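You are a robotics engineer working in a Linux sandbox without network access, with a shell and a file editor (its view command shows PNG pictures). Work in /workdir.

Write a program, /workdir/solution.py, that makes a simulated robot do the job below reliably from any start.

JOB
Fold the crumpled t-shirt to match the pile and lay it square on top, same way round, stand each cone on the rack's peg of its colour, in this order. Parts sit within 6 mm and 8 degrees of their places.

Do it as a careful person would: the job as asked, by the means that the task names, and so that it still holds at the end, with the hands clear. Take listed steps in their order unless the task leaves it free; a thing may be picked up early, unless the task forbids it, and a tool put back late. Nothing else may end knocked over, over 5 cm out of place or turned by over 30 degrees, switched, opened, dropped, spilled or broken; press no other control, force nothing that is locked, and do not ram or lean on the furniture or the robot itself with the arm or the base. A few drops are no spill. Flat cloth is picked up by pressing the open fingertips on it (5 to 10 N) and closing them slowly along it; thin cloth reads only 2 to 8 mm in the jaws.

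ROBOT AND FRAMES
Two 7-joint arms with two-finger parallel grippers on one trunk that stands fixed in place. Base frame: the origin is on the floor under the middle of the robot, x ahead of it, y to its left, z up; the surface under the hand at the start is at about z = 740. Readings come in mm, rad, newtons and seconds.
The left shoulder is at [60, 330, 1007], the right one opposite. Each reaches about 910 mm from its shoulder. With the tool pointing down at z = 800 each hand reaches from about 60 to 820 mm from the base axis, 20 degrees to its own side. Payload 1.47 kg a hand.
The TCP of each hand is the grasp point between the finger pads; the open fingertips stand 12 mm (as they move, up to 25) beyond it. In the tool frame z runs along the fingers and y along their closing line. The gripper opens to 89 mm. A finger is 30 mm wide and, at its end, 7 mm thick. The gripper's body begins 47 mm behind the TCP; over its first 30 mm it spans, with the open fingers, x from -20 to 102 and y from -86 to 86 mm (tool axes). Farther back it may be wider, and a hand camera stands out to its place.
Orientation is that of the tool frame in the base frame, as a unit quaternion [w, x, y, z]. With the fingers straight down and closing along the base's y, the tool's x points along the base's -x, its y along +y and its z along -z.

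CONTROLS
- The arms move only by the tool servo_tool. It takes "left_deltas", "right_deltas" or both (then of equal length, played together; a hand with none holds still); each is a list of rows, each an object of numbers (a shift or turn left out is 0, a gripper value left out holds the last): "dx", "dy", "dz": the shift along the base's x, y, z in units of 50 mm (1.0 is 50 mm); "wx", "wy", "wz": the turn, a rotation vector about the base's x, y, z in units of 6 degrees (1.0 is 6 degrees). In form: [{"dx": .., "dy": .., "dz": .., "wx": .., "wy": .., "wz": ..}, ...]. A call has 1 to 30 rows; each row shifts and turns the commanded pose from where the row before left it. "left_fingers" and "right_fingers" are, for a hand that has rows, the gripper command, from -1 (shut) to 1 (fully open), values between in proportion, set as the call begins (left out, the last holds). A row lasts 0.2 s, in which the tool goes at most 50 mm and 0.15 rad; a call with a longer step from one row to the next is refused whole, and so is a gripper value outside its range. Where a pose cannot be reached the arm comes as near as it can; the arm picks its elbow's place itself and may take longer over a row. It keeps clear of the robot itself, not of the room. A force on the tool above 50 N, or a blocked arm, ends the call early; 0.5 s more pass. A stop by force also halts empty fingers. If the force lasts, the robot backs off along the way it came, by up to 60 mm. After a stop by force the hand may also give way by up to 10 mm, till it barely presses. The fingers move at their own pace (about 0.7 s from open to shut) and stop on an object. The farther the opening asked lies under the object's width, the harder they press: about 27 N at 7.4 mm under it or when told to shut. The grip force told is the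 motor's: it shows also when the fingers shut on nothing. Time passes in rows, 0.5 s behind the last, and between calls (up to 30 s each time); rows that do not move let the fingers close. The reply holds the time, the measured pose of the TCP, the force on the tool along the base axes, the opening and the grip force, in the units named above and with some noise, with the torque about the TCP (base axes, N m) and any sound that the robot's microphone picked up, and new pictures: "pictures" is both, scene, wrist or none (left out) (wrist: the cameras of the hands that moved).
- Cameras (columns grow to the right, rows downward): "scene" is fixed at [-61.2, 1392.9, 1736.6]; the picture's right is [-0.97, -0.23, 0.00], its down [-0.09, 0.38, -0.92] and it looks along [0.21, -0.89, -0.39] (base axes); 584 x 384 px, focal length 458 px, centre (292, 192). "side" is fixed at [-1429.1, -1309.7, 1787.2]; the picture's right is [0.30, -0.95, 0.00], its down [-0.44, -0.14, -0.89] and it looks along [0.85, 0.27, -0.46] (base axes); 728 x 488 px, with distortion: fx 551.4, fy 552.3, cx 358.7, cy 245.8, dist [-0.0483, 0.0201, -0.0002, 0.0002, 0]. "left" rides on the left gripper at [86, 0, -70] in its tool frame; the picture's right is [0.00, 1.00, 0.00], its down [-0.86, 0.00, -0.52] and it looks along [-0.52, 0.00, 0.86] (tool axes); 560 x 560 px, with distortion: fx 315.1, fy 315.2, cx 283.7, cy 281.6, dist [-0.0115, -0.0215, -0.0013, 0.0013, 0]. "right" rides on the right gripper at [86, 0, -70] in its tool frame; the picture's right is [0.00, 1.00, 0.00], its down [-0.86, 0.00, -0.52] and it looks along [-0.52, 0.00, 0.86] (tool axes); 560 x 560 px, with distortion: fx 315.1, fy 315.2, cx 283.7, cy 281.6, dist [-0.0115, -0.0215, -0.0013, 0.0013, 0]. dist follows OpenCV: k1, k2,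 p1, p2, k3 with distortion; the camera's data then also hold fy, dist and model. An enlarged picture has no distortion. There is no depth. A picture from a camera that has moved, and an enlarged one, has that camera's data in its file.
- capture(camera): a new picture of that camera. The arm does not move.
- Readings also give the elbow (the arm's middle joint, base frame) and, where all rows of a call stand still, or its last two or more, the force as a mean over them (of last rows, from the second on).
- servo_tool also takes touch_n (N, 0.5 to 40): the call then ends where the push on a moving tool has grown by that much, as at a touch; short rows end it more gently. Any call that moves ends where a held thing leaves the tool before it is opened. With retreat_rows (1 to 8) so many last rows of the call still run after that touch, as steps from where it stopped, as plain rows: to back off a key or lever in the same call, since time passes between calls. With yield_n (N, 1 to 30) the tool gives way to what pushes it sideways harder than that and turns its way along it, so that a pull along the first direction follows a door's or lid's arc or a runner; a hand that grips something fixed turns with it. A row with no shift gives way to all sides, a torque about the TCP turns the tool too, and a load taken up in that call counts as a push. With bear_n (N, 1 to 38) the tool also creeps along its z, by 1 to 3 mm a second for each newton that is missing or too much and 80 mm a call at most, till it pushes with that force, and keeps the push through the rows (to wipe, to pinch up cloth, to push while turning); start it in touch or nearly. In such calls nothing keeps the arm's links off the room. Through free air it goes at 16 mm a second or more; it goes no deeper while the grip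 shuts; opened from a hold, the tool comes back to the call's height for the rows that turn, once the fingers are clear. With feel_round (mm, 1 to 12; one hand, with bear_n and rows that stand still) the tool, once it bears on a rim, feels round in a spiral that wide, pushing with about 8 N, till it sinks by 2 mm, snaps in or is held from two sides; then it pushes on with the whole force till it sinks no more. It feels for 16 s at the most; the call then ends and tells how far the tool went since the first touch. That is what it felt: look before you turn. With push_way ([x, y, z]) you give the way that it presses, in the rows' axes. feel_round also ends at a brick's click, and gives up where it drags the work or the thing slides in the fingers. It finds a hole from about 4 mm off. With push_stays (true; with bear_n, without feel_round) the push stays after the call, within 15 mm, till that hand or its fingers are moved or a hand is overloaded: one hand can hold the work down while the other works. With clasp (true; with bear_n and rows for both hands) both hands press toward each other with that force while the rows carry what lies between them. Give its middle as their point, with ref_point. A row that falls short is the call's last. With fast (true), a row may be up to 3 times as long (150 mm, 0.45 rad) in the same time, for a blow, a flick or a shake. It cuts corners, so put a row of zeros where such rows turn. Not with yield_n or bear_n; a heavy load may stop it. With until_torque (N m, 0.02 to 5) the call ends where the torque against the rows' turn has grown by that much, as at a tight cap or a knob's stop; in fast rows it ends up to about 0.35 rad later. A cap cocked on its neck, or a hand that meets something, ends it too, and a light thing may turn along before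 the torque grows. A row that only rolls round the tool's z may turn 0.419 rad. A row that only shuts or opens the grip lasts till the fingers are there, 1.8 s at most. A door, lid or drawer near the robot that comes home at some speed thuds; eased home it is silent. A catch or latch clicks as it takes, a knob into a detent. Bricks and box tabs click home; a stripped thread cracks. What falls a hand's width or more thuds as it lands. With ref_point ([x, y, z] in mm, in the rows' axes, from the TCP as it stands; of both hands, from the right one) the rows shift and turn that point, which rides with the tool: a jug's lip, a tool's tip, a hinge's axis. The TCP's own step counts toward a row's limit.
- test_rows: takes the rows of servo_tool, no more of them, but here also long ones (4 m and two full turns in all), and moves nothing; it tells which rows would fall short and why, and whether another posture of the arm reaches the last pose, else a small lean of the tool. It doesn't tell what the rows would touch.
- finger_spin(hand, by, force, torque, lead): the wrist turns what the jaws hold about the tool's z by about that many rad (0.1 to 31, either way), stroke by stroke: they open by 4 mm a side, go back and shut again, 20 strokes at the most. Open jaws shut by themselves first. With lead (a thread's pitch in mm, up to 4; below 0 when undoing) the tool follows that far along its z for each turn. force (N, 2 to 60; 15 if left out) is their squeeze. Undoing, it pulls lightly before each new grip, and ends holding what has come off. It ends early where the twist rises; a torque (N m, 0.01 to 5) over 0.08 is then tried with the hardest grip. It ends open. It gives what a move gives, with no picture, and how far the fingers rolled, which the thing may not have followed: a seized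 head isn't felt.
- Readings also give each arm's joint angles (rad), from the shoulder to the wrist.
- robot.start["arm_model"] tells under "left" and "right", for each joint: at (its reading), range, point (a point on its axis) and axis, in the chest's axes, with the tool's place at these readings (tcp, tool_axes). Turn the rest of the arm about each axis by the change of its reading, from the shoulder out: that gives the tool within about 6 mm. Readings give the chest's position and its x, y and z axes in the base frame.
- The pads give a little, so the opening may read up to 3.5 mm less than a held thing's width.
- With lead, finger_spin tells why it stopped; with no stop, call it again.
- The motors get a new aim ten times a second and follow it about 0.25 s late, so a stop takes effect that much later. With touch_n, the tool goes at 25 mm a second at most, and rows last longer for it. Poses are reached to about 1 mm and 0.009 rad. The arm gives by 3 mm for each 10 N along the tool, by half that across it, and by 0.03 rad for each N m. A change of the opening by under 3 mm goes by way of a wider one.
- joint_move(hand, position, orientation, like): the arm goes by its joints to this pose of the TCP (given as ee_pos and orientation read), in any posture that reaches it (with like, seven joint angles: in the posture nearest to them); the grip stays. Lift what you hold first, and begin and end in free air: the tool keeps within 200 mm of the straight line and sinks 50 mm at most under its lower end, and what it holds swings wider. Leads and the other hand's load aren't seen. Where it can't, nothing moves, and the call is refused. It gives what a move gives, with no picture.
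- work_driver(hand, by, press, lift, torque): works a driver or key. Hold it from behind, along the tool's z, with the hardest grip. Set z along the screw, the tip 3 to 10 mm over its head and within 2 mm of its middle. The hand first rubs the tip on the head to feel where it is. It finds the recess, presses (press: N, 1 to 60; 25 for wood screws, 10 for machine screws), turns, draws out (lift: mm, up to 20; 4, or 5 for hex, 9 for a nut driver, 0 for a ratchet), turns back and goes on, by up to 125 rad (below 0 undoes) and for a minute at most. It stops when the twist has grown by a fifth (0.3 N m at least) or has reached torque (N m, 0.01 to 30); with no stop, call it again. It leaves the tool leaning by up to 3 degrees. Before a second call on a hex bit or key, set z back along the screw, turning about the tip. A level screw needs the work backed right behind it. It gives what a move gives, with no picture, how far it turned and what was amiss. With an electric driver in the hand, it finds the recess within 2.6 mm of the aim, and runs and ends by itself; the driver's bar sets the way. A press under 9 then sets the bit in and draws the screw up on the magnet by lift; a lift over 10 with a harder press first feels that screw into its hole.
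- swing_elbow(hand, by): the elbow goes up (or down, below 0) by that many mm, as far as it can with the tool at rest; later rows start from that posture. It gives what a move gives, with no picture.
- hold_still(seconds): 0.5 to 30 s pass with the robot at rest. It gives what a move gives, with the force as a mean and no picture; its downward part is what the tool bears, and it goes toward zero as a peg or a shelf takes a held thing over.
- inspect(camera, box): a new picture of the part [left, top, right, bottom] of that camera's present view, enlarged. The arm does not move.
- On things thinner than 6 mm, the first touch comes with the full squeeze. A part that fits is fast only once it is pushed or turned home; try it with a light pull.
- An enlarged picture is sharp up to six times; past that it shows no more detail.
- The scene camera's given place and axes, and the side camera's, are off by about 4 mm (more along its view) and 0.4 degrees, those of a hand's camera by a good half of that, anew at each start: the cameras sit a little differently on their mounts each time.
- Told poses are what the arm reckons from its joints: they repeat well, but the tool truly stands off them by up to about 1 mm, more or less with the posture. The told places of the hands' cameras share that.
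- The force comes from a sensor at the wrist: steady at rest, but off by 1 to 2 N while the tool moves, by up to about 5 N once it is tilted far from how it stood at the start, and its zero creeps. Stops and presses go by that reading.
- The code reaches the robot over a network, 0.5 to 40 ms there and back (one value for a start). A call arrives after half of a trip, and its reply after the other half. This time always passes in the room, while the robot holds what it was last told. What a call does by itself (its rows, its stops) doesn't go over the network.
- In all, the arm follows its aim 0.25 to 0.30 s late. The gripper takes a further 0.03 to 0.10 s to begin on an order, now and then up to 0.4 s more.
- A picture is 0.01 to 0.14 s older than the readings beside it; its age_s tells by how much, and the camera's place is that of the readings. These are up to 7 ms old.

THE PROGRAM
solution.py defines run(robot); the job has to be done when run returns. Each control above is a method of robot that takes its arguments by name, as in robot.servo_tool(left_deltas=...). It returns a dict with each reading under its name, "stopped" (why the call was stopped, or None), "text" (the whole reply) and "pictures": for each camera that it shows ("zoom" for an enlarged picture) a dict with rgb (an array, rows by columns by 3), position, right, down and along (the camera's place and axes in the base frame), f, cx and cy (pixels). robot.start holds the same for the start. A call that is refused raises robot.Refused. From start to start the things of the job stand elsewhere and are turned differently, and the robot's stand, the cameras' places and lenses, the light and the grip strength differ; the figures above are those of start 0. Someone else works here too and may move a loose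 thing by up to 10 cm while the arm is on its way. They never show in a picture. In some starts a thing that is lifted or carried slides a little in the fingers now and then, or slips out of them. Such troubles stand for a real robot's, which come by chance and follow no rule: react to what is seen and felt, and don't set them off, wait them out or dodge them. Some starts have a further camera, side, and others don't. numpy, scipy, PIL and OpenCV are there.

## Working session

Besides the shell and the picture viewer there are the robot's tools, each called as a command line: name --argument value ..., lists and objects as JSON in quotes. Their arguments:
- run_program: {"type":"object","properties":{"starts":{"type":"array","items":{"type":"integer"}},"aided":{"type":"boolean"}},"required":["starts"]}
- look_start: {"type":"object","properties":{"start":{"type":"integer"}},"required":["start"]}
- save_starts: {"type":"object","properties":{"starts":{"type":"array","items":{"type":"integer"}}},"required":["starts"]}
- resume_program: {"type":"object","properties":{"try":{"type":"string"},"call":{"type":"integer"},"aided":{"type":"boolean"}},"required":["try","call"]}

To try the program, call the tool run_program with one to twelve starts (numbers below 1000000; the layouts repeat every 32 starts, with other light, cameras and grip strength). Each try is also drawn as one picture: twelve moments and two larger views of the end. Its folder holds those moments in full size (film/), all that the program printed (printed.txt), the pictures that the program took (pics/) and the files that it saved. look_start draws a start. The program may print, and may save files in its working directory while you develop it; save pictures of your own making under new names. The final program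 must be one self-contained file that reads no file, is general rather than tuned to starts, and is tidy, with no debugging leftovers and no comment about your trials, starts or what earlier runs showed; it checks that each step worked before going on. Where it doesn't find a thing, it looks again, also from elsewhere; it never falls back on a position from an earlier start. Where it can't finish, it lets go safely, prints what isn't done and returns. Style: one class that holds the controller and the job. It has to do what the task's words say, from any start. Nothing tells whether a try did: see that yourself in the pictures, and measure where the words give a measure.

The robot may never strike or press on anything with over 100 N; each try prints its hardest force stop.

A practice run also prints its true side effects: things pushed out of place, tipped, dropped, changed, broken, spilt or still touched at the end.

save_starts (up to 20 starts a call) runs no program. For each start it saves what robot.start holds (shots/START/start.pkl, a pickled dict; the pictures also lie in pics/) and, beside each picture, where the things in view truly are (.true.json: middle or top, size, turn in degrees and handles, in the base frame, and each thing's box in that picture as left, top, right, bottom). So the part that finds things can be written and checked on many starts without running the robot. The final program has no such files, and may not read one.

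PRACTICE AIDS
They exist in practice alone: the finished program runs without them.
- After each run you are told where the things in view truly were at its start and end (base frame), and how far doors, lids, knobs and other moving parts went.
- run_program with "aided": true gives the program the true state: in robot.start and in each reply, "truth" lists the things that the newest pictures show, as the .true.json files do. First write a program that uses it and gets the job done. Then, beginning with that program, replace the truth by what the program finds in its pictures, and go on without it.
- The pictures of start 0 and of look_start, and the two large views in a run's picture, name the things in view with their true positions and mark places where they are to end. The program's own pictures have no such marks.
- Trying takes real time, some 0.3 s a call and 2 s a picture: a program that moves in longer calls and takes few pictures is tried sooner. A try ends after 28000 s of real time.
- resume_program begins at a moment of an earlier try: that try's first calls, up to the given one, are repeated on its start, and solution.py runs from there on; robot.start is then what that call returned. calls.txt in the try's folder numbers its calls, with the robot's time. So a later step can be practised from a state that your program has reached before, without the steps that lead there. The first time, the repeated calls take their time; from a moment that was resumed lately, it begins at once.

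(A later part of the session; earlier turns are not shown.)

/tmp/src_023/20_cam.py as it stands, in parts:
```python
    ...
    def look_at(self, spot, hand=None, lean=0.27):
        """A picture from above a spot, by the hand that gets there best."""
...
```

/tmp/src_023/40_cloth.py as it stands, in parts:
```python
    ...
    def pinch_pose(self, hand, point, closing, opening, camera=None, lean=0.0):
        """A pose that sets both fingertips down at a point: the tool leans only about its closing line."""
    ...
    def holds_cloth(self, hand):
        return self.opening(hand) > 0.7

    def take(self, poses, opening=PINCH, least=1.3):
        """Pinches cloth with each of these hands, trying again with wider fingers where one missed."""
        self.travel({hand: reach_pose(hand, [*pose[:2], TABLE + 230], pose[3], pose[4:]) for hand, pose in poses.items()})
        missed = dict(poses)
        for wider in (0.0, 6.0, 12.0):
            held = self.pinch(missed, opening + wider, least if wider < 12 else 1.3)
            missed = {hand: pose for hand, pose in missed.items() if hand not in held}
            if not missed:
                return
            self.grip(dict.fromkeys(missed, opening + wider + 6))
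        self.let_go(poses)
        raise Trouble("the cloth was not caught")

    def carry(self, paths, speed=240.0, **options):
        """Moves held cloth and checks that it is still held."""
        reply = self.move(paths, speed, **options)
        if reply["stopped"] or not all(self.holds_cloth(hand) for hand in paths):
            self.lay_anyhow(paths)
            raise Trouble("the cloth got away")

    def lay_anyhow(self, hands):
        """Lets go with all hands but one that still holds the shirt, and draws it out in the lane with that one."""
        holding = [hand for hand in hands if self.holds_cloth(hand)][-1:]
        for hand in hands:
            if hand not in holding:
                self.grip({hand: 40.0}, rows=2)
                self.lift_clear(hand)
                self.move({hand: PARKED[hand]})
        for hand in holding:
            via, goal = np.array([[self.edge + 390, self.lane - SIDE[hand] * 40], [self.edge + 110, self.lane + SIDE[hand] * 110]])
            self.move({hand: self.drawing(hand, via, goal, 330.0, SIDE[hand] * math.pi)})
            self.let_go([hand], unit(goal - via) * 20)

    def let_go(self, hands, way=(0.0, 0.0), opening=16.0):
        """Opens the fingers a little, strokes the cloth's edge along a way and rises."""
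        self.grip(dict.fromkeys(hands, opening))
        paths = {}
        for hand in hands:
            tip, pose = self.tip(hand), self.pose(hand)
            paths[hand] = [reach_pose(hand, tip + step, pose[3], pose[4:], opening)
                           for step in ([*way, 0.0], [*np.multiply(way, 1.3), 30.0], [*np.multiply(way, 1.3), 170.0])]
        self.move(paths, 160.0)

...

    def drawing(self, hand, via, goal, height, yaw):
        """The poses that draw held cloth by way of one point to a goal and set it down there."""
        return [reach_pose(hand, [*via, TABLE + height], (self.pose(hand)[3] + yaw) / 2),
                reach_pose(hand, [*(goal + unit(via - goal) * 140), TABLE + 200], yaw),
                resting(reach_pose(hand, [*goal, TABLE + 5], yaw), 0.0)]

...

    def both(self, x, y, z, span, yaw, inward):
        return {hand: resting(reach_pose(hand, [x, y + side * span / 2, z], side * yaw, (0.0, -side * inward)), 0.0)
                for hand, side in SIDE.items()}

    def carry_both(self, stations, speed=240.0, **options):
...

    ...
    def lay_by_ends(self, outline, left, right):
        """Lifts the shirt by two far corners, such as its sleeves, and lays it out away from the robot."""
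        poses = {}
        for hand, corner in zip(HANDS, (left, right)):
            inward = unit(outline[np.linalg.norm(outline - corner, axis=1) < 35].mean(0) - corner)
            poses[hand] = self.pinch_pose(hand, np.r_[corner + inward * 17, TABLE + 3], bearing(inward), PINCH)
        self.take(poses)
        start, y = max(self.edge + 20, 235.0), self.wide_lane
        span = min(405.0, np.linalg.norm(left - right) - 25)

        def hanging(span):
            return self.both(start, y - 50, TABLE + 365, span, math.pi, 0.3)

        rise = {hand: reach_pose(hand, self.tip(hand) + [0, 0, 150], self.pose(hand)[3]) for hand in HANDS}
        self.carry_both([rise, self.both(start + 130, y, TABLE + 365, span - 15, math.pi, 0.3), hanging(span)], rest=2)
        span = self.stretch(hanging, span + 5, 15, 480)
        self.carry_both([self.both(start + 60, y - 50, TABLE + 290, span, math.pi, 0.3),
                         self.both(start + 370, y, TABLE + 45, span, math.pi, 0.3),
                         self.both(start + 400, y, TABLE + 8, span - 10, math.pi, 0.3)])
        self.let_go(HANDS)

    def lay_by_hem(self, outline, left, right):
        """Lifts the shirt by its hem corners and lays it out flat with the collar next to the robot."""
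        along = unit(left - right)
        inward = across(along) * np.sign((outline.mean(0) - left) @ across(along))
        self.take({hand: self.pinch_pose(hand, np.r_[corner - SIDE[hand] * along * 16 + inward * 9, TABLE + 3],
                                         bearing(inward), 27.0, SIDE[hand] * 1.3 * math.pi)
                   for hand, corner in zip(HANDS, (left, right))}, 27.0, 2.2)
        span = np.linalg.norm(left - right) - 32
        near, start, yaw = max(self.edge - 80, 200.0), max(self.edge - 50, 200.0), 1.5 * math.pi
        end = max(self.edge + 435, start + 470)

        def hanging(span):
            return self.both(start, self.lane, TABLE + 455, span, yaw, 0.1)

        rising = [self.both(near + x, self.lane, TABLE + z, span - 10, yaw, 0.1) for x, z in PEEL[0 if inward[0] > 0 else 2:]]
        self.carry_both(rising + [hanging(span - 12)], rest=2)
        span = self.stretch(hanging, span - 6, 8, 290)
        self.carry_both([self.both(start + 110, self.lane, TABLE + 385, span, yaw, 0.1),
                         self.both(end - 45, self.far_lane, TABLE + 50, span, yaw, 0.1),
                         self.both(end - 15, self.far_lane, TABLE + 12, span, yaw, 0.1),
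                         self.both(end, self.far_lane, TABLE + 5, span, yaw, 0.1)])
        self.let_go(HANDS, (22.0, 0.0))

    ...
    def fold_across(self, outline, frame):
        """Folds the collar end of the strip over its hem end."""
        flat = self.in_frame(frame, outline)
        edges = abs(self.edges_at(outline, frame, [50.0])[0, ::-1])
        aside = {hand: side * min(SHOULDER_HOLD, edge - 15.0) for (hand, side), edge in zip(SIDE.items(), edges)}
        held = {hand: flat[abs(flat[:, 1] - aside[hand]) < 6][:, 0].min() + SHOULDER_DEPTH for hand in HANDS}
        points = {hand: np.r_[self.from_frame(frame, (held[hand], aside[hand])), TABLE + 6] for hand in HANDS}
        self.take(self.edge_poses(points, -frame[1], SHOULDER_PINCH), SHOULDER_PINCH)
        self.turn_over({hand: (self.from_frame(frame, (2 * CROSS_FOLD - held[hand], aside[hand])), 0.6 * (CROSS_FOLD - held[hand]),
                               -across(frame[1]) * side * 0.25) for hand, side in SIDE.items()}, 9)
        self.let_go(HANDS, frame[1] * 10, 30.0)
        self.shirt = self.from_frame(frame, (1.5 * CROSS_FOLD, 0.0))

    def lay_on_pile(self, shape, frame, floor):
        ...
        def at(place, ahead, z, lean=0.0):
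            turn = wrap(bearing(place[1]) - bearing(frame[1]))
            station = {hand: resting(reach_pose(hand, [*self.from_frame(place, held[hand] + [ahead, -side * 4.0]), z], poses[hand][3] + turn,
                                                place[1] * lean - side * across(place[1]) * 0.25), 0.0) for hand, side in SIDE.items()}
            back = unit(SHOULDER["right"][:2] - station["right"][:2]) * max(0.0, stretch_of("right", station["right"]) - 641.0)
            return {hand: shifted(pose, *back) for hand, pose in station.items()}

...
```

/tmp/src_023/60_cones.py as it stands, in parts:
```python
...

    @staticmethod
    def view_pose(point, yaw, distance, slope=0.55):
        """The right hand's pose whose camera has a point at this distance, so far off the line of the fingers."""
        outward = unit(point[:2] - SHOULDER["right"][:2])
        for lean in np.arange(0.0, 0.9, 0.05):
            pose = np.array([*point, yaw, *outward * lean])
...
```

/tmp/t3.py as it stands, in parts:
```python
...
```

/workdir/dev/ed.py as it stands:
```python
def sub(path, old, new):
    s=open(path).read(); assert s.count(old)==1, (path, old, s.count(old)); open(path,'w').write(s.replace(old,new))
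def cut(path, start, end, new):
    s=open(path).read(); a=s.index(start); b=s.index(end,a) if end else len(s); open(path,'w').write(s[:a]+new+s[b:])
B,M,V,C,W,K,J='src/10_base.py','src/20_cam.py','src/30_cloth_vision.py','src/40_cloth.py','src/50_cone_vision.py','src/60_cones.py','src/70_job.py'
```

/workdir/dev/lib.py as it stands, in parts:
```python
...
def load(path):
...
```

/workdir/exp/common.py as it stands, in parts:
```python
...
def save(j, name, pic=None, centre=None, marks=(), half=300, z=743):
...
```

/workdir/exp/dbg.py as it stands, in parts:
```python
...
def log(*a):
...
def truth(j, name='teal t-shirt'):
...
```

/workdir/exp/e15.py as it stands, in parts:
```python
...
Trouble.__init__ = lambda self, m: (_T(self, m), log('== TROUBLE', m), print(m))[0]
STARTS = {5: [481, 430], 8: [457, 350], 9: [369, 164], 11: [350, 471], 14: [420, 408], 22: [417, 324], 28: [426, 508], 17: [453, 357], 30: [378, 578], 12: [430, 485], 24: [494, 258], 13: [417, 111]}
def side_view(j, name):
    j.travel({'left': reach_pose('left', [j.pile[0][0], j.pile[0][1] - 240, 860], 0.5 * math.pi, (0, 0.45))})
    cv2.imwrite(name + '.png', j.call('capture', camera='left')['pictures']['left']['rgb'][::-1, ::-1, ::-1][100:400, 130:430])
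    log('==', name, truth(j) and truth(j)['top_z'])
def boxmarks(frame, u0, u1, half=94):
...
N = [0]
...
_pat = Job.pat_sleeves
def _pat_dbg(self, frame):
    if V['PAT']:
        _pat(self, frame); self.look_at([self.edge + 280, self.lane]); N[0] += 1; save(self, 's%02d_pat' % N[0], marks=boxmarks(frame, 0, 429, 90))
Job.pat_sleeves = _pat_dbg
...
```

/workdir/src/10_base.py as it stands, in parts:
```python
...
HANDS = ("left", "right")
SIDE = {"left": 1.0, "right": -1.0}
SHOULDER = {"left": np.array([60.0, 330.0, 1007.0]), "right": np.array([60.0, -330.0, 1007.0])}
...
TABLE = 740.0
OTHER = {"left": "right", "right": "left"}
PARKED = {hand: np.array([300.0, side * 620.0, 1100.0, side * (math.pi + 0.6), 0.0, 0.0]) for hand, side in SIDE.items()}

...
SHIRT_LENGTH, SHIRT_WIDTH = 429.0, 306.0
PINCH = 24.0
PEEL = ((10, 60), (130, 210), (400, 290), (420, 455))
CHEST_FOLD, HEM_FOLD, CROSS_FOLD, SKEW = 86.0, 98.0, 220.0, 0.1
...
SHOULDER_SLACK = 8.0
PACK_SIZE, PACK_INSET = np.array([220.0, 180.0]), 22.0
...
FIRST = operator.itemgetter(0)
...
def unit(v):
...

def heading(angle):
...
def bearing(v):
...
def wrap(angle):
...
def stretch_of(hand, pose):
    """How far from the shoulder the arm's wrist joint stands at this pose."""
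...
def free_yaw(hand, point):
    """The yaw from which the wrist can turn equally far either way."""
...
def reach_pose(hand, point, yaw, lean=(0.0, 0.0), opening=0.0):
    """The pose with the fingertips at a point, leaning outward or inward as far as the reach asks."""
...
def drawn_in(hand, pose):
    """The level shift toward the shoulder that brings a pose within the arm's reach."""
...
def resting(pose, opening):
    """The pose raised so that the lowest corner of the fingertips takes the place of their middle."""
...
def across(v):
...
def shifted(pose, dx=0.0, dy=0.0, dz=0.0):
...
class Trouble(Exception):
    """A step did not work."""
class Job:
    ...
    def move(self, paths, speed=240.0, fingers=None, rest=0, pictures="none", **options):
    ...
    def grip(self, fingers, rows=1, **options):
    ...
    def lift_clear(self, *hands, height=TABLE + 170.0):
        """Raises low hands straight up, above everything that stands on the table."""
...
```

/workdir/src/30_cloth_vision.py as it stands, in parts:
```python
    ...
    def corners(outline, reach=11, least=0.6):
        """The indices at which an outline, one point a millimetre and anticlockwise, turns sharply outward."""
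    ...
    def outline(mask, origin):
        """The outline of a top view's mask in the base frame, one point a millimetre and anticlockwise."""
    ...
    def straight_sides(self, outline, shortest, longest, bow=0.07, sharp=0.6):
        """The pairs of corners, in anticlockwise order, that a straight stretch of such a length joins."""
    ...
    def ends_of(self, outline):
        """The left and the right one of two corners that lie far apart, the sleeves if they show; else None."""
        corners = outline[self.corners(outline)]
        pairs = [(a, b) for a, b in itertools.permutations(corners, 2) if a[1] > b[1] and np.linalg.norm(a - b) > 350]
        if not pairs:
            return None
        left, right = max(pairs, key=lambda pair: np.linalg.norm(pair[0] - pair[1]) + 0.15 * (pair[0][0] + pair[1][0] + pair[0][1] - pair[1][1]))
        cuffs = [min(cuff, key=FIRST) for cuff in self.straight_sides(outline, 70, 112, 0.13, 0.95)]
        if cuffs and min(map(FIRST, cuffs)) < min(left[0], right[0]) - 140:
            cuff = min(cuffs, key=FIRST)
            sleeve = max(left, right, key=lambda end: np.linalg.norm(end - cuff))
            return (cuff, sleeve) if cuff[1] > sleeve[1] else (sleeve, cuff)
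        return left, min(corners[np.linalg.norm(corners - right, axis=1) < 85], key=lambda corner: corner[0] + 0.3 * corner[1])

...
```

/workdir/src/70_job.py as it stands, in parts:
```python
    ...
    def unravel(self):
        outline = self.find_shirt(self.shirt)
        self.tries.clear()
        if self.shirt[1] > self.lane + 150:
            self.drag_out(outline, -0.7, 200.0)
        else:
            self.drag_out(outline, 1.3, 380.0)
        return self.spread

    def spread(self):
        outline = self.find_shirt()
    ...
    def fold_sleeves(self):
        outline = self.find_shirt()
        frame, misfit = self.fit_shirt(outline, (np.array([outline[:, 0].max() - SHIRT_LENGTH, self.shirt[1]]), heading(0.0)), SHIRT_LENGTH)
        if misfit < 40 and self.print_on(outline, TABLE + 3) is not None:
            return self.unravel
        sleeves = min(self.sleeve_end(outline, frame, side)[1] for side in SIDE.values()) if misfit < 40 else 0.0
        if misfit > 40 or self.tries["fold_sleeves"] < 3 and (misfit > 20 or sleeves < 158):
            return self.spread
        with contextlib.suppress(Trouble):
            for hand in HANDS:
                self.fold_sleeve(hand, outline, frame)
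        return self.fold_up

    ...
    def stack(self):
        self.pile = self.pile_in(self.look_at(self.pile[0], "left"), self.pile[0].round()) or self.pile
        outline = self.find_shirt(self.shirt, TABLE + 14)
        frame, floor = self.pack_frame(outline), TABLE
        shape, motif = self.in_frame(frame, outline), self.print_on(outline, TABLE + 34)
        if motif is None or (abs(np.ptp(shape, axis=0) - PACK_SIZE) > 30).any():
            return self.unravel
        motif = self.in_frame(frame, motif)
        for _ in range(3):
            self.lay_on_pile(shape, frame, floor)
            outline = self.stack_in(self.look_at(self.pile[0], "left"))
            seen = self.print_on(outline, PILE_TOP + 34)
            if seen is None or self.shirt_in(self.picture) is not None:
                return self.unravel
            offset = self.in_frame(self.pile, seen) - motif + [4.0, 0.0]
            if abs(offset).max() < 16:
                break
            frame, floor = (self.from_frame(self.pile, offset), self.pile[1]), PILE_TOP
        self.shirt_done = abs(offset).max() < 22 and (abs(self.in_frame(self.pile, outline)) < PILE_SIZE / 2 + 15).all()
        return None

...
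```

View /workdir/dev/v.jpg

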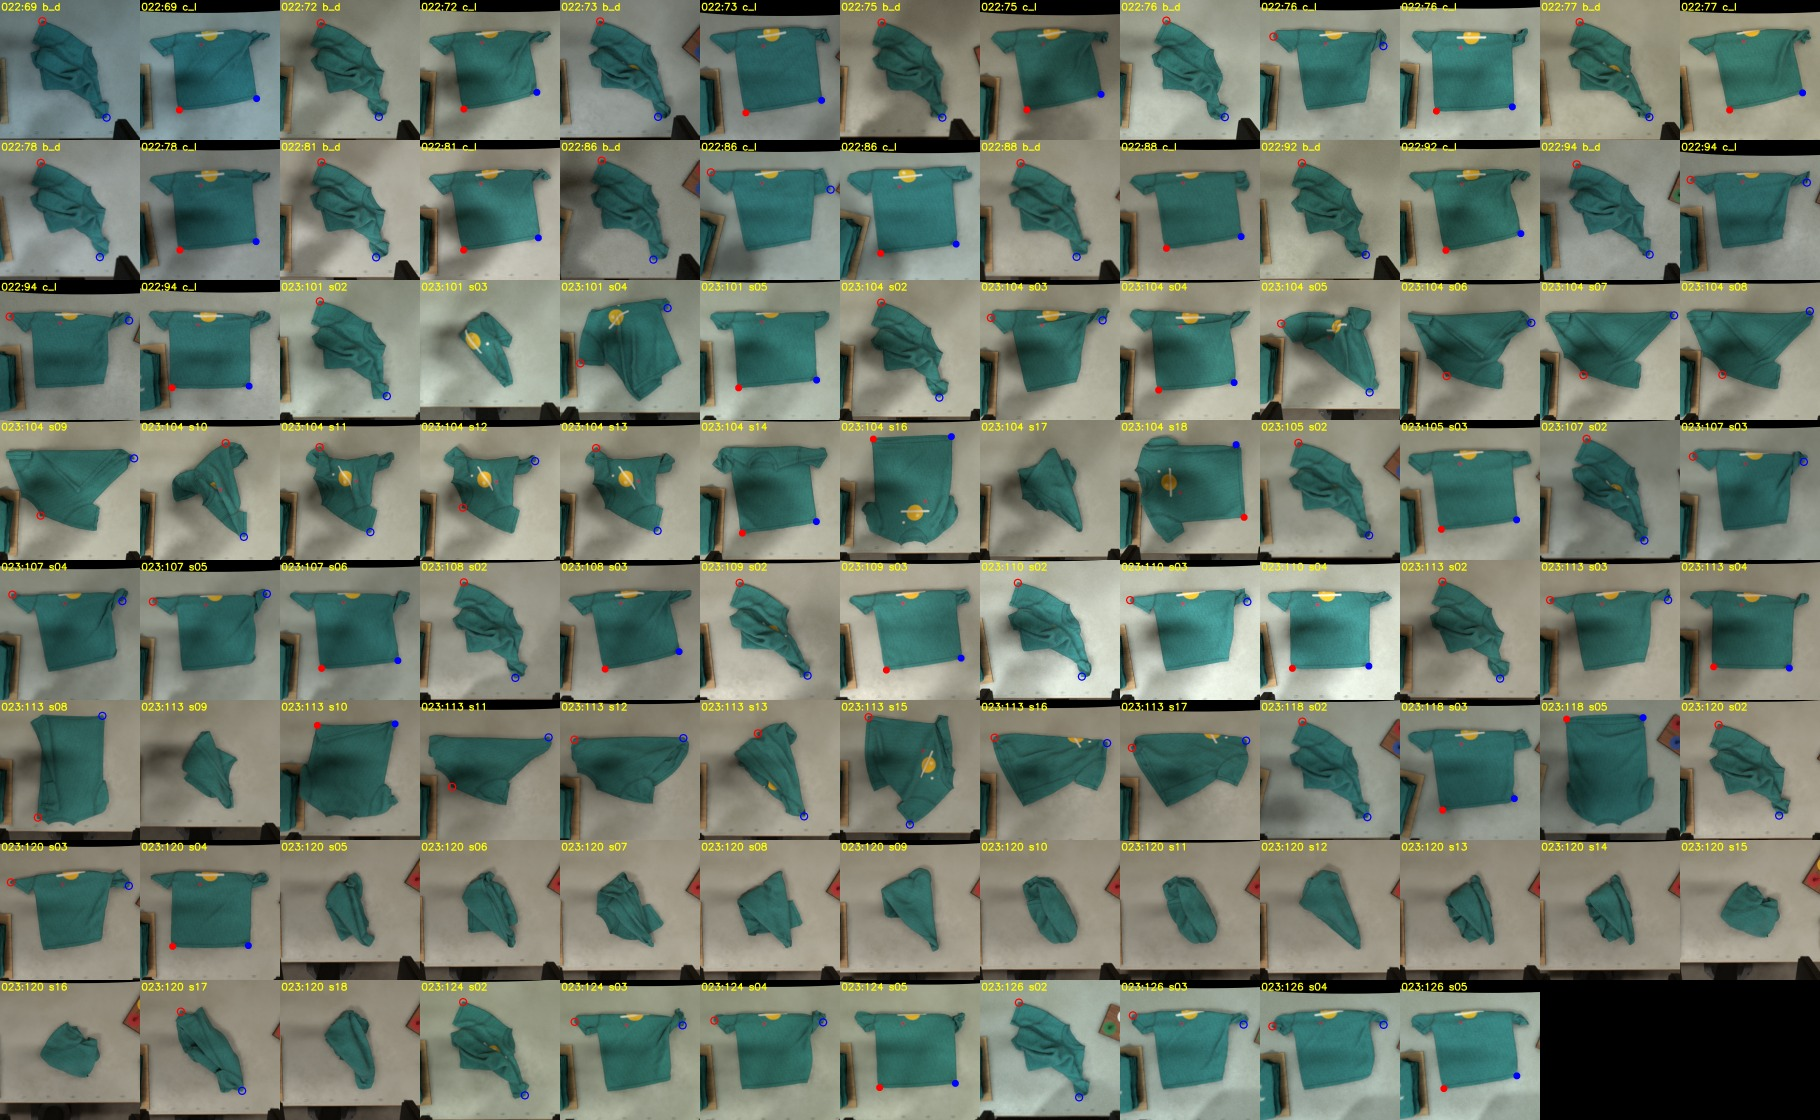

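```bash
cd /workdir; python3 - <<'E'
exec(open('dev/ed.py').read())
cut(V,"        cuffs = [min(cuff, key=FIRST) for","        return left, min(corners[np","""        openings = [a[0] for a, _ in self.straight_sides(outline, 70, 118, 0.13, 0.95)]
        if openings and min(openings) < min(left[0], right[0]) - 140:
            # The collar or a cuff hangs below the two ends, so only one of them is a sleeve.
            cuff = min(corners, key=FIRST)
            sleeve = max(left, right, key=lambda end: np.linalg.norm(end - cuff))
            return (cuff, sleeve) if cuff[1] > sleeve[1] else (sleeve, cuff)
""")
sub(C,"def take(self, poses, opening=PINCH, least=1.3):","def take(self, poses, opening=PINCH, least=1.75):")
cut(C,"    def carry(self","    def let_go(",'''    def carry(self, paths, speed=240.0, **options):
        """Moves held cloth, going on more slowly after a brief snag, and checks that it is still held."""
        lead = next(iter(paths))
        points = np.vstack([self.pose(lead), paths[lead]])[:, :3]
        reply = self.move(paths, speed, **options)
        if reply["stopped"] and all(map(self.holds_cloth, paths)):
            gaps = np.linalg.norm(points - self.pose(lead)[:3], axis=1)
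            leg = np.argmin(gaps[:-1] + gaps[1:] - np.linalg.norm(np.diff(points, axis=0), axis=1))
            reply = self.move({hand: path[leg:] for hand, path in paths.items()}, speed / 2, **options)
        if reply["stopped"] or not all(map(self.holds_cloth, paths)):
            self.lay_anyhow(paths)
            raise Trouble("the cloth got away")

    def lay_anyhow(self, hands):
        """Lets go with all hands but one that still holds the shirt, and draws it out in the lane with that one."""
        holding = [hand for hand in hands if self.holds_cloth(hand)][-1:]
        for hand in hands:
            if hand not in holding:
                self.grip({hand: 40.0}, rows=2)
                self.lift_clear(hand)
                self.move({hand: PARKED[hand]})
        for hand in holding:
            via, goal = self.diagonal(SIDE[hand])
            self.move({hand: self.drawing(hand, via, goal, HANG, SIDE[hand] * math.pi)})
            self.let_go([hand], unit(goal - via) * 20)

''')
cut(C,"    def drawing(self","    def both(self",'''    def diagonal(self, side):
        """The far and the near end of a line through the lane that ends on one side of it."""
        return np.array([[self.edge + 480, self.far_lane - side * 90], [self.edge + 90, self.lane + side * 130]])

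    def drawing(self, hand, via, goal, height, yaw):
        """The poses that draw held cloth by way of one point to a goal and set it down there."""
        top = reach_pose(hand, [*via, TABLE + height], (self.pose(hand)[3] + yaw) / 2)
        return [shifted(top, *drawn_in(hand, top)),
                reach_pose(hand, [*(goal + unit(via - goal) * 140), TABLE + 200], yaw),
                resting(reach_pose(hand, [*goal, TABLE + 5], yaw), 0.0)]

    def drag_out(self, outline, angle, via, goal, height):
        """Draws the shirt along a line by a sleeve or a corner that points this way, which unravels it."""
        way = heading(angle)
        cuffs = [(a, b) for a, b in self.straight_sides(outline, 70, 112, 0.13) if across(unit(a - b)) @ way > 0.55]
        if cuffs:
            a, b = max(cuffs, key=lambda cuff: (cuff[0] + cuff[1]) @ way)
            inward = across(unit(b - a))
            point = a + unit(b - a) * 15 + inward * 11
        else:
            point = outline[np.argmax(outline @ heading(angle - 0.4))]
            inward = unit(outline.mean(0) - point)
            point = point + inward * 14
        pose = self.pinch_pose("left", np.r_[point, TABLE + 3], bearing(inward), PINCH)
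        self.take({"left": pose})
        via = np.array([max(via[0], point[0] - 100), via[1]])
        free = free_yaw("left", goal)
        yaw = np.clip(pose[3] + wrap(bearing(via - goal) - bearing(inward)) - 1.3, free - 2.8, free + 2.8)
        self.carry({"left": self.drawing("left", via, goal, height, yaw)})
        self.let_go(["left"], unit(goal - via) * 20)

''')
sub(C,'''    def both(self, x, y, z, span, yaw, inward):
        return {hand: resting(reach_pose(hand, [x, y + side * span / 2, z], side * yaw, (0.0, -side * inward)), 0.0)
''','''    @staticmethod
    def both(x, y, z, span, yaws, inward):
        """Poses for the two hands side by side, their fingers leaning inward."""
        return {hand: resting(reach_pose(hand, [x, y + side * span / 2, z], yaws[hand], (0.0, -side * inward)), 0.0)
''')
s=open(C).read()
s=s.replace("span, math.pi, 0.3)","span, AHEAD, 0.3)").replace("span - 15, math.pi, 0.3)","span - 15, AHEAD, 0.3)").replace("span - 10, math.pi, 0.3)","span - 10, AHEAD, 0.3)")
open(C,'w').write(s)
sub(B,"PARKED = {","AHEAD = {\"left\": math.pi, \"right\": -math.pi}\nPARKED = {")
sub(B,"PINCH = 24.0\nPEEL","PINCH, HANG = 24.0, 490.0\nPEEL")
cut(C,"        self.take({hand: self.pinch_pose(hand, np.r_[corner - SIDE[hand] * along * 16","        end = max(self.edge + 435",'''        turn, poses, yaws = wrap(math.pi / 2 - bearing(along)), {}, {}
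        for hand, corner in zip(HANDS, (left, right)):
            point = np.r_[corner - SIDE[hand] * along * 16 + inward * 9, TABLE + 3]
            outward = 1.5 * AHEAD[hand]
            yaws[hand] = outward if abs(outward - turn - free_yaw(hand, point)) < 3.0 else outward - AHEAD[hand]
            poses[hand] = self.pinch_pose(hand, point, bearing(inward), 27.0, yaws[hand] - turn)
        self.take(poses, 27.0, 2.2)
        span = np.linalg.norm(left - right) - 32
        near, start = max(self.edge - 80, 200.0), max(self.edge - 50, 200.0)
''')
s=open(C).read()
s=s.replace(", yaw, 0.1)",", yaws, 0.1)").replace("PEEL[0 if inward[0] > 0 else 2:]","PEEL[0 if inward[0] > 0.7 else 2:]")
open(C,'w').write(s)
sub(C,'''            back = unit(SHOULDER["right"][:2] - station["right"][:2]) * max(0.0, stretch_of("right", station["right"]) - 641.0)
            return {hand: shifted(pose, *back) for hand, pose in station.items()}''','''            return {hand: shifted(pose, *drawn_in("right", station["right"])) for hand, pose in station.items()}''')
sub(C,"(2 * CROSS_FOLD - held[hand], aside[hand])), 0.6","(2 * CROSS_FOLD - held[hand], aside[hand] - side * SHOULDER_SLACK)), 0.6")
cut(J,"        if self.shirt[1] > self.lane + 150:","        return self.spread\n\n    def spread",'''        if self.shirt[1] > self.lane + 150:
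            self.drag_out(outline, -0.7, self.pile[0] + [250, -270], np.array([self.edge + 120, self.lane - 110]), 200.0)
        else:
            self.drag_out(outline, 1.3, *self.diagonal(-1.0), HANG)
''')
sub(J,'''        if misfit > 40 or self.tries["fold_sleeves"] < 3 and (misfit > 20 or sleeves < 158):
            return self.spread
''','''        if misfit > 40 or self.tries["fold_sleeves"] < 3 and (misfit > 20 or sleeves < 158):
            return self.spread
''')
sub(J,"if motif is None or (abs(np.ptp(shape, axis=0) - PACK_SIZE) > 30).any():","if motif is None or (abs(np.ptp(shape, axis=0) - PACK_SIZE) > [45, 30]).any():")
E
python3 /tmp/t3.py; cat src/60_cones.py; sed -n '/def lay_by_hem/,/def edge_poses/p' src/40_cloth.py
```

```text
102

    # ---- looking for the rack and the cones ----

    def corrected(self, picture, error=None):
        error = self.camera_error if error is None else error
        return {**picture, "position": picture["position"] + error @ np.array([picture["right"], picture["down"], picture["along"]])}

    def snap(self):
        return self.corrected(self.call("capture", camera="right")["pictures"]["right"])

    @staticmethod
    def view_pose(point, yaw, distance, slope=0.55):
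        """The right hand's pose whose camera has a point at this distance, so far off the line of the fingers."""
        outward = unit(point[:2] - SHOULDER["right"][:2])
        for lean in np.arange(0.0, 0.9, 0.05):
            pose = np.array([*point, yaw, *outward * lean])
            pose[:3] -= tool_axes(pose) @ (CAMERA_MOUNT + distance * np.array([-math.sin(slope), 0.0, math.cos(slope)]))
            if stretch_of("right", pose) < 630.0:
                break
        return pose

    def view(self, point, yaw, distance, slope=0.55):
        self.travel({"right": self.view_pose(point, yaw, distance, slope)}, fingers={"right": FULL_OPEN}, rest=1)
        return self.snap()

    def overviews(self):
        """Pictures of the right part of the table, one after the other from different places."""
        middle = self.pile[0][1] - 770
        for x, y in ((130, 0), (130, 220), (130, -220), (360, 0), (130, 480), (400, 300), (400, -250)):
            yield self.corrected(self.look_at(np.array([self.edge + x, middle + y]), hand="right", lean=0.5))

    def find_rack(self):
        for picture in self.overviews():
            self.rack = self.rack_in(picture, self.aim_of(picture))
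            if self.rack is not None:
                return picture
        raise Trouble("the rack is nowhere to be seen")

    def calibrate(self):
        """Finds how the right hand's camera sits on its mount, from views of the rack from three sides."""
        point = np.array([*self.rack[:2], RACK_TOP])
        yaw = free_yaw("right", point)
        pictures = [self.view(point, yaw + turn, 280.0, slope) for turn, slope in ((-1.45, 0.55), (0.0, 0.1), (1.45, 0.55))]
        racks = [self.rack_in(picture, point[:2].round()) for picture in pictures]
        if any(rack is None or np.linalg.norm(rack[:2] - racks[0][:2]) > 16 for rack in racks):
            return False
        best = self.settle(pictures, lambda picture, guess: self.disc_loops(self.corrected(picture, guess[3:]), guess[:3]),
                           [*np.mean(racks, axis=0)[:2], racks[1][2], 0.0, 0.0, 0.0], ((2.5, 2.0), (1.2, 1.0), (1.0, 0.5)))[0]
        self.rack, self.camera_error = best[:3], self.camera_error + best[3:]
        return True

    def find_cones(self, colours):
        """Looks from one place after another till cones of all these colours have been seen."""
        missing = set(colours)
        for picture in self.overviews():
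            seen = self.cones_in(picture, missing)
            self.cones.update(seen)
            missing -= set(seen)
            if not missing:
                return
        raise Trouble("no %s cone is to be seen" % " and no ".join(sorted(missing)))

    def close_look(self, colour, yaw):
        """A near picture of a cone, which is looked for anew if it is not where it was seen last."""
        for turn in (0.0, 0.6, -0.6, 0.0):
            picture = self.view(middle_of(self.cones[colour]), yaw + turn, 270.0)
            seen = self.cones_in(picture, [colour]).get(colour)
            if seen is not None:
                self.cones[colour] = seen
                if np.linalg.norm(self.project(picture, middle_of(seen)) - 280) < 110:
                    return picture
            elif turn:
                self.find_cones([colour])
        raise Trouble("the %s cone can't be made out" % colour)

    def measured(self, cone, pictures):
        """The cone as two pictures show it together, or None if they don't agree."""
        if cone.axis[2] < 0.7:
            fit = self.fit_lying(pictures[:1], cone.colour, middle_of(cone)[:2], bearing(cone.axis))
            later = self.sharpness(self.slopes(pictures[1], 3.0), self.cone_loop(pictures[1], *fit[:3]))
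            return fit if later > 0.5 * fit.score else None
        top = cone.base + cone.axis * CONE_HEIGHT
        flats = []
        for picture in pictures:
            rays = [self.rays(picture, pixel) for pixel in self.holes_in(picture, top[:2].round(), 60)]
            if not rays:
                return None
            ray = max(rays, key=lambda ray: ray @ unit(top - picture["position"]))
            flats.append(np.eye(3) - np.outer(ray, ray))
        crossing = np.linalg.solve(sum(flats), sum(flat @ picture["position"] for flat, picture in zip(flats, pictures)))
        if np.linalg.norm(flats[0] @ (crossing - pictures[0]["position"])) > 3 or not -7 < crossing[2] - TABLE - CONE_HEIGHT < 23:
            return None
        return self.fit_standing(pictures, cone.colour, crossing)

    # ---- handling the cones ----

    def awkwardness(self, pose, colour):
        """What speaks against a pose: other cones and pegs in the way, the robot's own body, a failed try."""
        axes = tool_axes(pose)
        fingers = [pose[:3] + axes @ [x, side * y, z] for x in (-10, 10) for side in (1, -1) for y, z in ((33, 15), (45, -20))]
        hand = [pose[:3] + axes @ [x, y, z] for x in (-12, 25, 60, 95) for y in (-62, -30, 0, 30, 62) for z in (-55, -85)]
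        others = [cone.base + cone.axis * height for cone in self.cones.values() if cone.colour != colour for height in (10, 30, 50, 68)]
        others += [self.peg_base(other) + UP * 18 for other in PEGS if other != colour]
        cost = max(0.0, 40.0 - spatial.distance.cdist(fingers + hand, others).min())
        cost += 20.0 * max(0.0, abs(pose[3] - free_yaw("right", pose)) - 2.4)
        cost += 0.5 * max(0.0, 240.0 - np.linalg.norm((pose[:3] + axes @ CAMERA_MOUNT)[:2]))
        cost += 0.2 * max(0.0, 370.0 - np.linalg.norm((pose[:3] - axes[:, 2] * 247.0)[:2])) * np.linalg.norm(pose[4:])
        cost += 40.0 * sum(np.linalg.norm((pose - failed) * POSE_SCALE) < 40 for failed in self.blocked)
        return cost + 1000.0 * (max(stretch_of("right", pose), stretch_of("right", shifted(pose, dz=125))) > 634.0)

    def standing_hold(self, cone, tilt):
        """How awkward the best pose for holding a standing cone is, and that pose."""
        poses = [holding(cone.base, cone.axis, np.array([*heading(angle), 0.0]), tilt) for angle in np.arange(-3.0, 3.01, 0.15)]
        return min(((self.awkwardness(pose, cone.colour) + 2 * abs(pose[3] + math.pi), pose) for pose in poses), key=FIRST)

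    def hold_for(self, cone, goal):
        """How awkward it is to take a cone that is to stand at a goal, the pose for it and its tilt."""
        if cone.axis[2] < 0.7:
            poses = {tilt: holding(cone.base, cone.axis, -UP * np.sign(tilt), tilt) for tilt in (LYING_TILT, math.pi / 2, -math.pi / 2)}
            return min(((self.awkwardness(pose, cone.colour) + 4 * (tilt != LYING_TILT), pose, tilt) for tilt, pose in poses.items()), key=FIRST)
        for tilt in (0.0, 0.12, 0.24, 0.36, 0.48):
            cost, pose = self.standing_hold(cone, tilt)
            if cost + self.standing_hold(cone._replace(base=goal, axis=UP), tilt)[0] < 1000:
                break
        return cost, pose, tilt

    def lower(self, pose, speed=25.0):
        """Moves the right hand gently to a pose and tells how far short of it a touch has stopped it."""
        self.move({"right": pose}, speed, touch_n=5)
        return np.linalg.norm(self.pose("right")[:3] - pose[:3])

    def reach(self, pose, speed=240.0, **options):
        """Takes the right hand to a pose high in the air, in another posture of the arm if need be."""
        if not self.move({"right": pose}, speed, **options)["stopped"] and np.linalg.norm((self.pose("right") - pose) * POSE_SCALE) > 8:
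            self.unwind("right", pose)

    def carry_cone(self, colour, high, low=None):
        """Carries a cone to a high pose, then down to a low one, and checks that it is still held."""
        self.reach(high, 200.0)
        if low is not None and self.opening("right") > 16:
            self.move({"right": low}, 200.0)
        if self.opening("right") < 16:
            self.cones[colour] = Cone(colour, np.array([*self.tip("right")[:2], TABLE]), UP, 0.0)
            raise Trouble("the %s cone got away" % colour)

    def take_cone(self, colour, goal):
        """Takes a cone up and tells the tilt at which it is held."""
        for turn in (1.2, -1.0, 1.5):
            yaw = self.hold_for(self.cones[colour], goal)[1][3]
            first = self.close_look(colour, np.clip(yaw - math.copysign(1.0, yaw + math.pi) * turn, -math.pi - 1.6, -math.pi + 1.6))
            pose = self.hold_for(self.cones[colour], goal)[1]
            self.reach(shifted(pose, dz=100 if self.cones[colour].axis[2] > 0.7 else 135), 300.0, fingers={"right": CONE_OPEN}, rest=1)
            cone = self.measured(self.cones[colour], [first, self.snap()])
            if cone is not None:
                break
        else:
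            raise Trouble("the %s cone can't be made out" % colour)
        self.cones[colour] = cone
        _, pose, tilt = self.hold_for(cone, goal)
        above = shifted(pose, dz=85) if cone.axis[2] < 0.7 else shifted(pose, *cone.axis * 62)
        self.move({"right": [shifted(above, dz=self.pose("right")[2] - above[2]), above]})
        short = self.lower(pose)
        if short > 3:
            self.move({"right": shifted(self.pose("right"), dz=4 if short < 14 else 100)})
        if short >= 14:
            self.blocked.append(pose)
            raise Trouble("something is in the fingers' way at the %s cone" % colour)
        self.grip({"right": 44.0}, rows=2)
        self.grip({"right": 0.0})
        self.move({"right": shifted(self.pose("right"), dz=25)}, 100.0)
        self.carry_cone(colour, shifted(self.pose("right"), dz=110))
        return tilt

    def release(self, cone):
        """Lowers the held cone till it stands or lies, lets go and draws back."""
        self.lower(shifted(self.pose("right"), dz=-40), 12.0)
        self.move({"right": shifted(self.pose("right"), dz=1.5)})
        self.grip({"right": CONE_OPEN - 8}, rows=3)
        pose = backed(self.pose("right"), 60)
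        self.move({"right": [pose, shifted(pose, dz=70)]}, 150.0)
        self.cones[cone.colour] = cone

    def set_down(self, colour, spot, tilt):
        """Stands the held cone on a free spot of the table or, if it is held square across, lays it there."""
        cone, azimuth = Cone(colour, np.array([*spot, TABLE]), UP, 1.0), bearing(spot - SHOULDER["right"][:2])
        if abs(tilt) > LYING_TILT:
            cone = min((lying_cone(colour, spot, azimuth + turn) for turn in (1.0, 1.4, 1.8, 2.2, -1.0, -1.4, -1.8, -2.2)),
                       key=lambda cone: sum(self.awkwardness(holding(cone.base, cone.axis, -UP * np.sign(own), own), colour) for own in (tilt, LYING_TILT)))
            pose = holding(cone.base, cone.axis, -UP * np.sign(tilt), tilt)
        elif tilt == LYING_TILT:
            pose = holding(cone.base, UP, np.array([*heading(azimuth / 2), 0.0]), tilt)
        else:
            pose = self.standing_hold(cone, tilt)[1]
        self.carry_cone(colour, shifted(pose, dz=125), shifted(pose, dz=24))
        self.release(cone)

    def lane_spot(self, colour):
        """A spot in the empty lane where a cone can be stood up, with room behind it for the hand."""
        others = np.array([middle_of(cone)[:2] for cone in self.cones.values() if cone.colour != colour] + list(self.pegs(self.rack).values()))
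        spots = [np.array([max(self.edge + 200, x), self.far_lane + y]) for x in (540.0, 490.0) for y in (-90, -45, 0, 40)]
        return max(spots, key=lambda spot: min(170.0, spatial.distance.cdist([spot, spot - [150, 50]], others).min()) - 0.05 * abs(spot[1]))

    def parking_spot(self, picture, colour):
        """A free spot of the table to the right of the lane."""
        near = self.aim_of(picture) + [150.0, 0.0]
        pink, warm, bright = self.shades(self.top_view(picture, near, 420, TABLE, 4.0))
        free = ndimage.binary_closing((abs(pink) < 0.07) & (abs(warm) < 0.16) & (bright > -0.6))
        spots = np.moveaxis(np.indices(free.shape), 0, -1) * 4.0 + near - 420
        room = np.minimum(4.0 * ndimage.distance_transform_edt(free), self.rack_gap(spots) - 10)
        for cone in self.cones.values():
            room = np.minimum(room, np.linalg.norm(spots - middle_of(cone)[:2], axis=-1) - (25 if cone.axis[2] > 0.7 else 45))
        allowed = ((spots[..., 0] > self.edge + 60) & (spots[..., 1] < self.lane - 345)
                   & (abs(np.linalg.norm(spots - SHOULDER["right"][:2], axis=-1) - 440) < 200))
        worth = np.minimum(room, 65.0) - 0.03 * np.linalg.norm(spots - self.cones[colour].base[:2], axis=-1) - 1000.0 * ~allowed
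        return spots[np.unravel_index(worth.argmax(), worth.shape)]

    def take_upright(self, colour, goal):
        """Takes a cone so that it hangs plumb; one that lay or leant is first stood up in the lane."""
        for _ in range(4):
            tilt = self.take_cone(colour, goal)
            if self.cones[colour].axis[2] > 0.999:
                return tilt
            self.set_down(colour, self.lane_spot(colour), tilt)
        raise Trouble("the %s cone won't stand" % colour)

    def peg_base(self, colour):
        return np.array([*self.pegs(self.rack)[colour], RACK_TOP])

    def stand_on_peg(self, colour):
        tilt = self.take_upright(colour, self.peg_base(colour))
        middle = np.array([*self.rack[:2], RACK_TOP])
        self.carry_cone(colour, self.view_pose(middle, free_yaw("right", middle), 310.0, 0.1))
        rack = self.rack_in(self.snap(), middle[:2].round())
        if rack is None:
            self.set_down(colour, self.lane_spot(colour), tilt)
            self.find_rack()
            raise Trouble("the rack has moved")
        self.rack = rack
        cone = Cone(colour, self.peg_base(colour), UP, 1.0)
        pose = self.standing_hold(cone, tilt)[1]
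        self.carry_cone(colour, shifted(pose, dz=115), shifted(pose, dz=PEG_HEIGHT + 15))
        if self.lower(shifted(pose, dz=PEG_HEIGHT - 12), 12.0) > 4:
            self.grip({"right": 0.0}, rows=2, bear_n=8, feel_round=7, push_way=[0, 0, -1])
        here = self.pose("right")
        if here[2] > pose[2] + 12 and self.lower(shifted(here, dz=pose[2] + 10 - here[2])) > 14:
            self.carry_cone(colour, shifted(self.pose("right"), dz=90))
            self.set_down(colour, self.lane_spot(colour), tilt)
            raise Trouble("the %s cone missed its peg" % colour)
        self.release(cone)

    def racked(self):
        """The colours of the cones that are seen standing on their pegs."""
        done = set()
        for turn in (0.0, 0.9, -0.9):
            middle = np.array([*self.rack[:2], RACK_TOP + 40])
            picture = self.view(middle, free_yaw("right", middle) + turn, 320.0, 0.5)
            rack = self.rack_in(picture, middle[:2].round())
            self.rack = self.rack if rack is None else rack
            done |= {colour for colour, top in self.tops_in(picture, middle[:2].round(), RACK_TOP)
                     if np.linalg.norm(top[:2] - self.peg_base(colour)[:2]) < 9}
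            if len(done) == len(PEGS):
                break
        return done

    def work_through(self, colours, step):
        """Does a step for each of these cones, the handiest first; tells with which it didn't work."""
        waiting, failures = set(colours), collections.Counter()
        while waiting - {colour for colour in failures if failures[colour] > 3}:
            colour = min(sorted(waiting), key=lambda colour: 100 * failures[colour] + 6 * self.cones[colour].axis[2]
                         + self.hold_for(self.cones[colour], self.cones[colour].base)[0])
            try:
                step(colour)
                waiting.remove(colour)
            except Trouble:
                failures[colour] += 1
        return waiting

    def clear_lane(self):
        """Stands the cones that the shirt would sweep over out of its way."""
        def park(colour):
            spot = self.parking_spot(next(self.overviews()), colour)
            self.set_down(colour, spot, self.take_upright(colour, np.array([*spot, TABLE])))

        self.work_through([colour for colour, cone in self.cones.items()
                           if max(cone.base[1], (cone.base + cone.axis * CONE_HEIGHT)[1]) > self.lane - 310], park)

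    def rack_cones(self):
        """Stands every cone on its peg and tells the colours of those that are not there in the end."""
        waiting = set(PEGS)
        for _ in range(3):
            hopeless = self.work_through(waiting, self.stand_on_peg)
            waiting = set(PEGS) - self.racked()
            if waiting <= hopeless:
                break
        return waiting
    def lay_by_hem(self, outline, left, right):
        """Lifts the shirt by its hem corners and lays it out flat with the collar next to the robot."""
        along = unit(left - right)
        inward = across(along) * np.sign((outline.mean(0) - left) @ across(along))
        turn, poses, yaws = wrap(math.pi / 2 - bearing(along)), {}, {}
        for hand, corner in zip(HANDS, (left, right)):
            point = np.r_[corner - SIDE[hand] * along * 16 + inward * 9, TABLE + 3]
            outward = 1.5 * AHEAD[hand]
            yaws[hand] = outward if abs(outward - turn - free_yaw(hand, point)) < 3.0 else outward - AHEAD[hand]
            poses[hand] = self.pinch_pose(hand, point, bearing(inward), 27.0, yaws[hand] - turn)
        self.take(poses, 27.0, 2.2)
        span = np.linalg.norm(left - right) - 32
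        near, start = max(self.edge - 80, 200.0), max(self.edge - 50, 200.0)
        end = max(self.edge + 435, start + 470)

        def hanging(span):
            return self.both(start, self.lane, TABLE + 455, span, yaws, 0.1)

        rising = [self.both(near + x, self.lane, TABLE + z, span - 10, yaws, 0.1) for x, z in PEEL[0 if inward[0] > 0.7 else 2:]]
        self.carry_both(rising + [hanging(span - 12)], rest=2)
        span = self.stretch(hanging, span - 6, 8, 290)
        self.carry_both([self.both(start + 110, self.lane, TABLE + 385, span, yaws, 0.1),
                         self.both(end - 45, self.far_lane, TABLE + 50, span, yaws, 0.1),
                         self.both(end - 15, self.far_lane, TABLE + 12, span, yaws, 0.1),
                         self.both(end, self.far_lane, TABLE + 5, span, yaws, 0.1)])
        self.let_go(HANDS, (22.0, 0.0))

    def edge_poses(self, points, inward, opening):
```

```bash
cd /workdir; python3 - <<'E'
import json,glob
out={}
for s in range(32):
    T=[]
    for f in glob.glob(f'shots/{s}/**/*.true.json',recursive=True):
        d=json.load(open(f)); T+= d if isinstance(d,list) else d.get('things',[])
    p=[t for t in T if t['name']=='folded teal t-shirt']; p=max(p,key=lambda t:t['centre'][2]) if p else None
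    r=[t for t in T if 'rack' in t['name']]
    ly=len({t['name'] for t in T if 'cone' in t['name'] and t.get('tilt',0)>30})
    print(s,p and p['centre'][:2],p and p['yaw'],r and r[0]['centre'][:2],ly, end=' | ')
    if p: out[s]=p['centre'][:2]
json.dump(out,open('/tmp/piles.json','w'))
E
cat /tmp/pre.py; cat build.sh
```

```text
0 [410.0, 373.0] -91.0 [604.0, -311.0] 0 | 1 [360.0, 468.0] -85.0 [551.0, -276.0] 1 | 2 [428.0, 299.0] -93.0 [626.0, -434.0] 0 | 3 [473.0, 330.0] -93.0 [618.0, -419.0] 0 | 4 [421.0, 113.0] -84.0 [580.0, -593.0] 0 | 5 [481.0, 430.0] -87.0 [648.0, -407.0] 0 | 6 [469.0, 159.0] -97.0 [674.0, -616.0] 0 | 7 [392.0, 326.0] -92.0 [570.0, -395.0] 0 | 8 [457.0, 350.0] -92.0 [670.0, -506.0] 0 | 9 [369.0, 164.0] -85.0 [543.0, -518.0] 0 | 10 [387.0, 447.0] -92.0 [491.0, -312.0] 0 | 11 [350.0, 471.0] -93.0 [527.0, -266.0] 0 | 12 [430.0, 485.0] -94.0 [589.0, -339.0] 0 | 13 [417.0, 111.0] -83.0 [598.0, -675.0] 1 | 14 [420.0, 408.0] -80.0 [603.0, -389.0] 0 | 15 [469.0, 139.0] -80.0 [651.0, -491.0] 0 | 16 [464.0, 365.0] -77.0 [673.0, -367.0] 0 | 17 [453.0, 357.0] -90.0 [676.0, -446.0] 1 | 18 [469.0, 447.0] -103.0 [575.0, -188.0] 1 | 19 [368.0, 324.0] -84.0 [559.0, -484.0] 0 | 20 [456.0, 241.0] -81.0 [609.0, -540.0] 1 | 21 [421.0, 486.0] -77.0 [601.0, -131.0] 0 | 22 [417.0, 324.0] -104.0 [616.0, -372.0] 0 | 23 [464.0, 323.0] -100.0 [645.0, -311.0] 0 | 24 [494.0, 258.0] -89.0 [721.0, -456.0] 0 | 25 [412.0, 290.0] -93.0 [555.0, -339.0] 0 | 26 [452.0, 369.0] -84.0 [639.0, -304.0] 1 | 27 None None [609.0, -323.0] 0 | 28 None None [607.0, -251.0] 1 | 29 [515.0, 191.0] -81.0 [684.0, -598.0] 0 | 30 [378.0, 578.0] -85.0 [554.0, -91.0] 0 | 31 [403.0, 436.0] -96.0 [601.0, -380.0] 1 | def sv(self):
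    self.pile=(np.array([457.,350]),np.array([1.,0])); self.edge=300.; self.lane=2.; self.wide_lane=30.; self.far_lane=2.; self.shirt=np.array([753.,407])
Job.survey=sv; Job.clear_lane=lambda s:None; Job.rack_cones=lambda s:set()
#!/bin/bash
# usage: build.sh exp/tail.py   (development build)  |  build.sh final
cd /workdir
if [ "$1" = final ]; then cat src/*.py > solution.py; else cat src/[0-8]*.py exp/dbg.py "$@" > solution.py; fi
python3 -m py_compile solution.py && echo built; date
```

```bash
cd /workdir; python3 - <<'E'
s=open('exp/e15.py').read()
a=s.index('STARTS ='); b=s.index('\n',a)
s=s[:a]+"STARTS = {0: [410, 373], 1: [360, 468], 2: [428, 299], 4: [421, 113], 10: [387, 447], 19: [368, 324], 20: [456, 241], 23: [464, 323], 6: [469, 159], 18: [469, 447], 21: [421, 486], 29: [515, 191]}"+s[b:]
s=s.replace("    log('==', name, truth(j) and truth(j)['top_z'])","    log('==', name, truth(j))")
s=s.replace("    if V['PAT']:\n        _pat(self, frame); self.look_at([self.edge + 280, self.lane]); N[0] += 1; save(self, 's%02d_pat' % N[0], marks=boxmarks(frame, 0, 429, 90))","    _pat(self, frame)")
open('exp/e16.py','w').write(s)
E
cat > exp/v16.py <<'E'
PATIENCE = 680.0
def drop(j, hand):
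    j.grip({hand: 30.0}, rows=4); j.grip({hand: 0.0}, rows=2); log('== FAULT', hand)
def variant(j, var):
    hand = HANDS[var % 2]
    if var < 4:   # one hand lets go, once, while the shirt hangs by the sleeves / by the hem
        stretch = j.stretch
        def lose(station, span, step, widest):
            if (widest > 400) == (var < 2):
                del j.stretch
                drop(j, hand); j.carry_both([station(span)])
            return stretch(station, span, step, widest)
        j.stretch = lose
    if var in (4, 5):   # one hand lets go in the cross fold / on the way to the pile
        carry = j.carry
        def lose(paths, *a, **k):
            if len(paths) == 2 and j.stage == ('fold_up' if var == 4 else 'stack'):
                del j.carry
                n = 2 if var == 4 else 1
                j.move({h: p[:n] for h, p in paths.items()}); drop(j, hand)
                paths = {h: p[n:] for h, p in paths.items()}
            return carry(paths, *a, **k)
        j.carry = lose
    if var == 6:   # starts over from the flat state
        def fold_sleeves():
            del j.fold_sleeves
            return j.unravel
        j.fold_sleeves = fold_sleeves
    if var == 7:   # the sleeve slips half way through the first side fold
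        carry = j.carry
        def lose(paths, *a, **k):
            if len(paths) == 1 and j.stage == 'fold_sleeves':
                del j.carry
                j.move({h: p[:2] for h, p in paths.items()}); drop(j, 'left')
                paths = {h: p[2:] for h, p in paths.items()}
            return carry(paths, *a, **k)
        j.carry = lose
    return dict(SHOULDER_SLACK=8.0 if var % 3 else 2.0)
_T = Trouble.__init__
Trouble.__init__ = lambda self, m: (_T(self, m), log('== TROUBLE', m))[0]
Job.rack_cones = lambda self: set()
E
./build.sh exp/e16.py exp/v16.py; PRE="$(cat /tmp/pre.py)" python3 dev/mock.py runs/022_start72 018 033 052 074 099 123 123 123 140 142 157 159 2>&1 | tail -5; grep -E "step|TROUBLE|variant|size|onpile|shirt_done|SHORT" /tmp/mock/log.txt | cut -c1-140 | head -30
```

```text
built
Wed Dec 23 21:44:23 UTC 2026
    outline = self.find_shirt(self.shirt)
  File "/workdir/solution.py", line 1489, in _find_dbg
    save(self, name, centre=centre_of(o), marks=o[self.corners(o)])
    ^^^^
NameError: name 'save' is not defined
variant 7 {'SHOULDER_SLACK': 8.0}
-- step unravel t0 {'unravel': 1}
```

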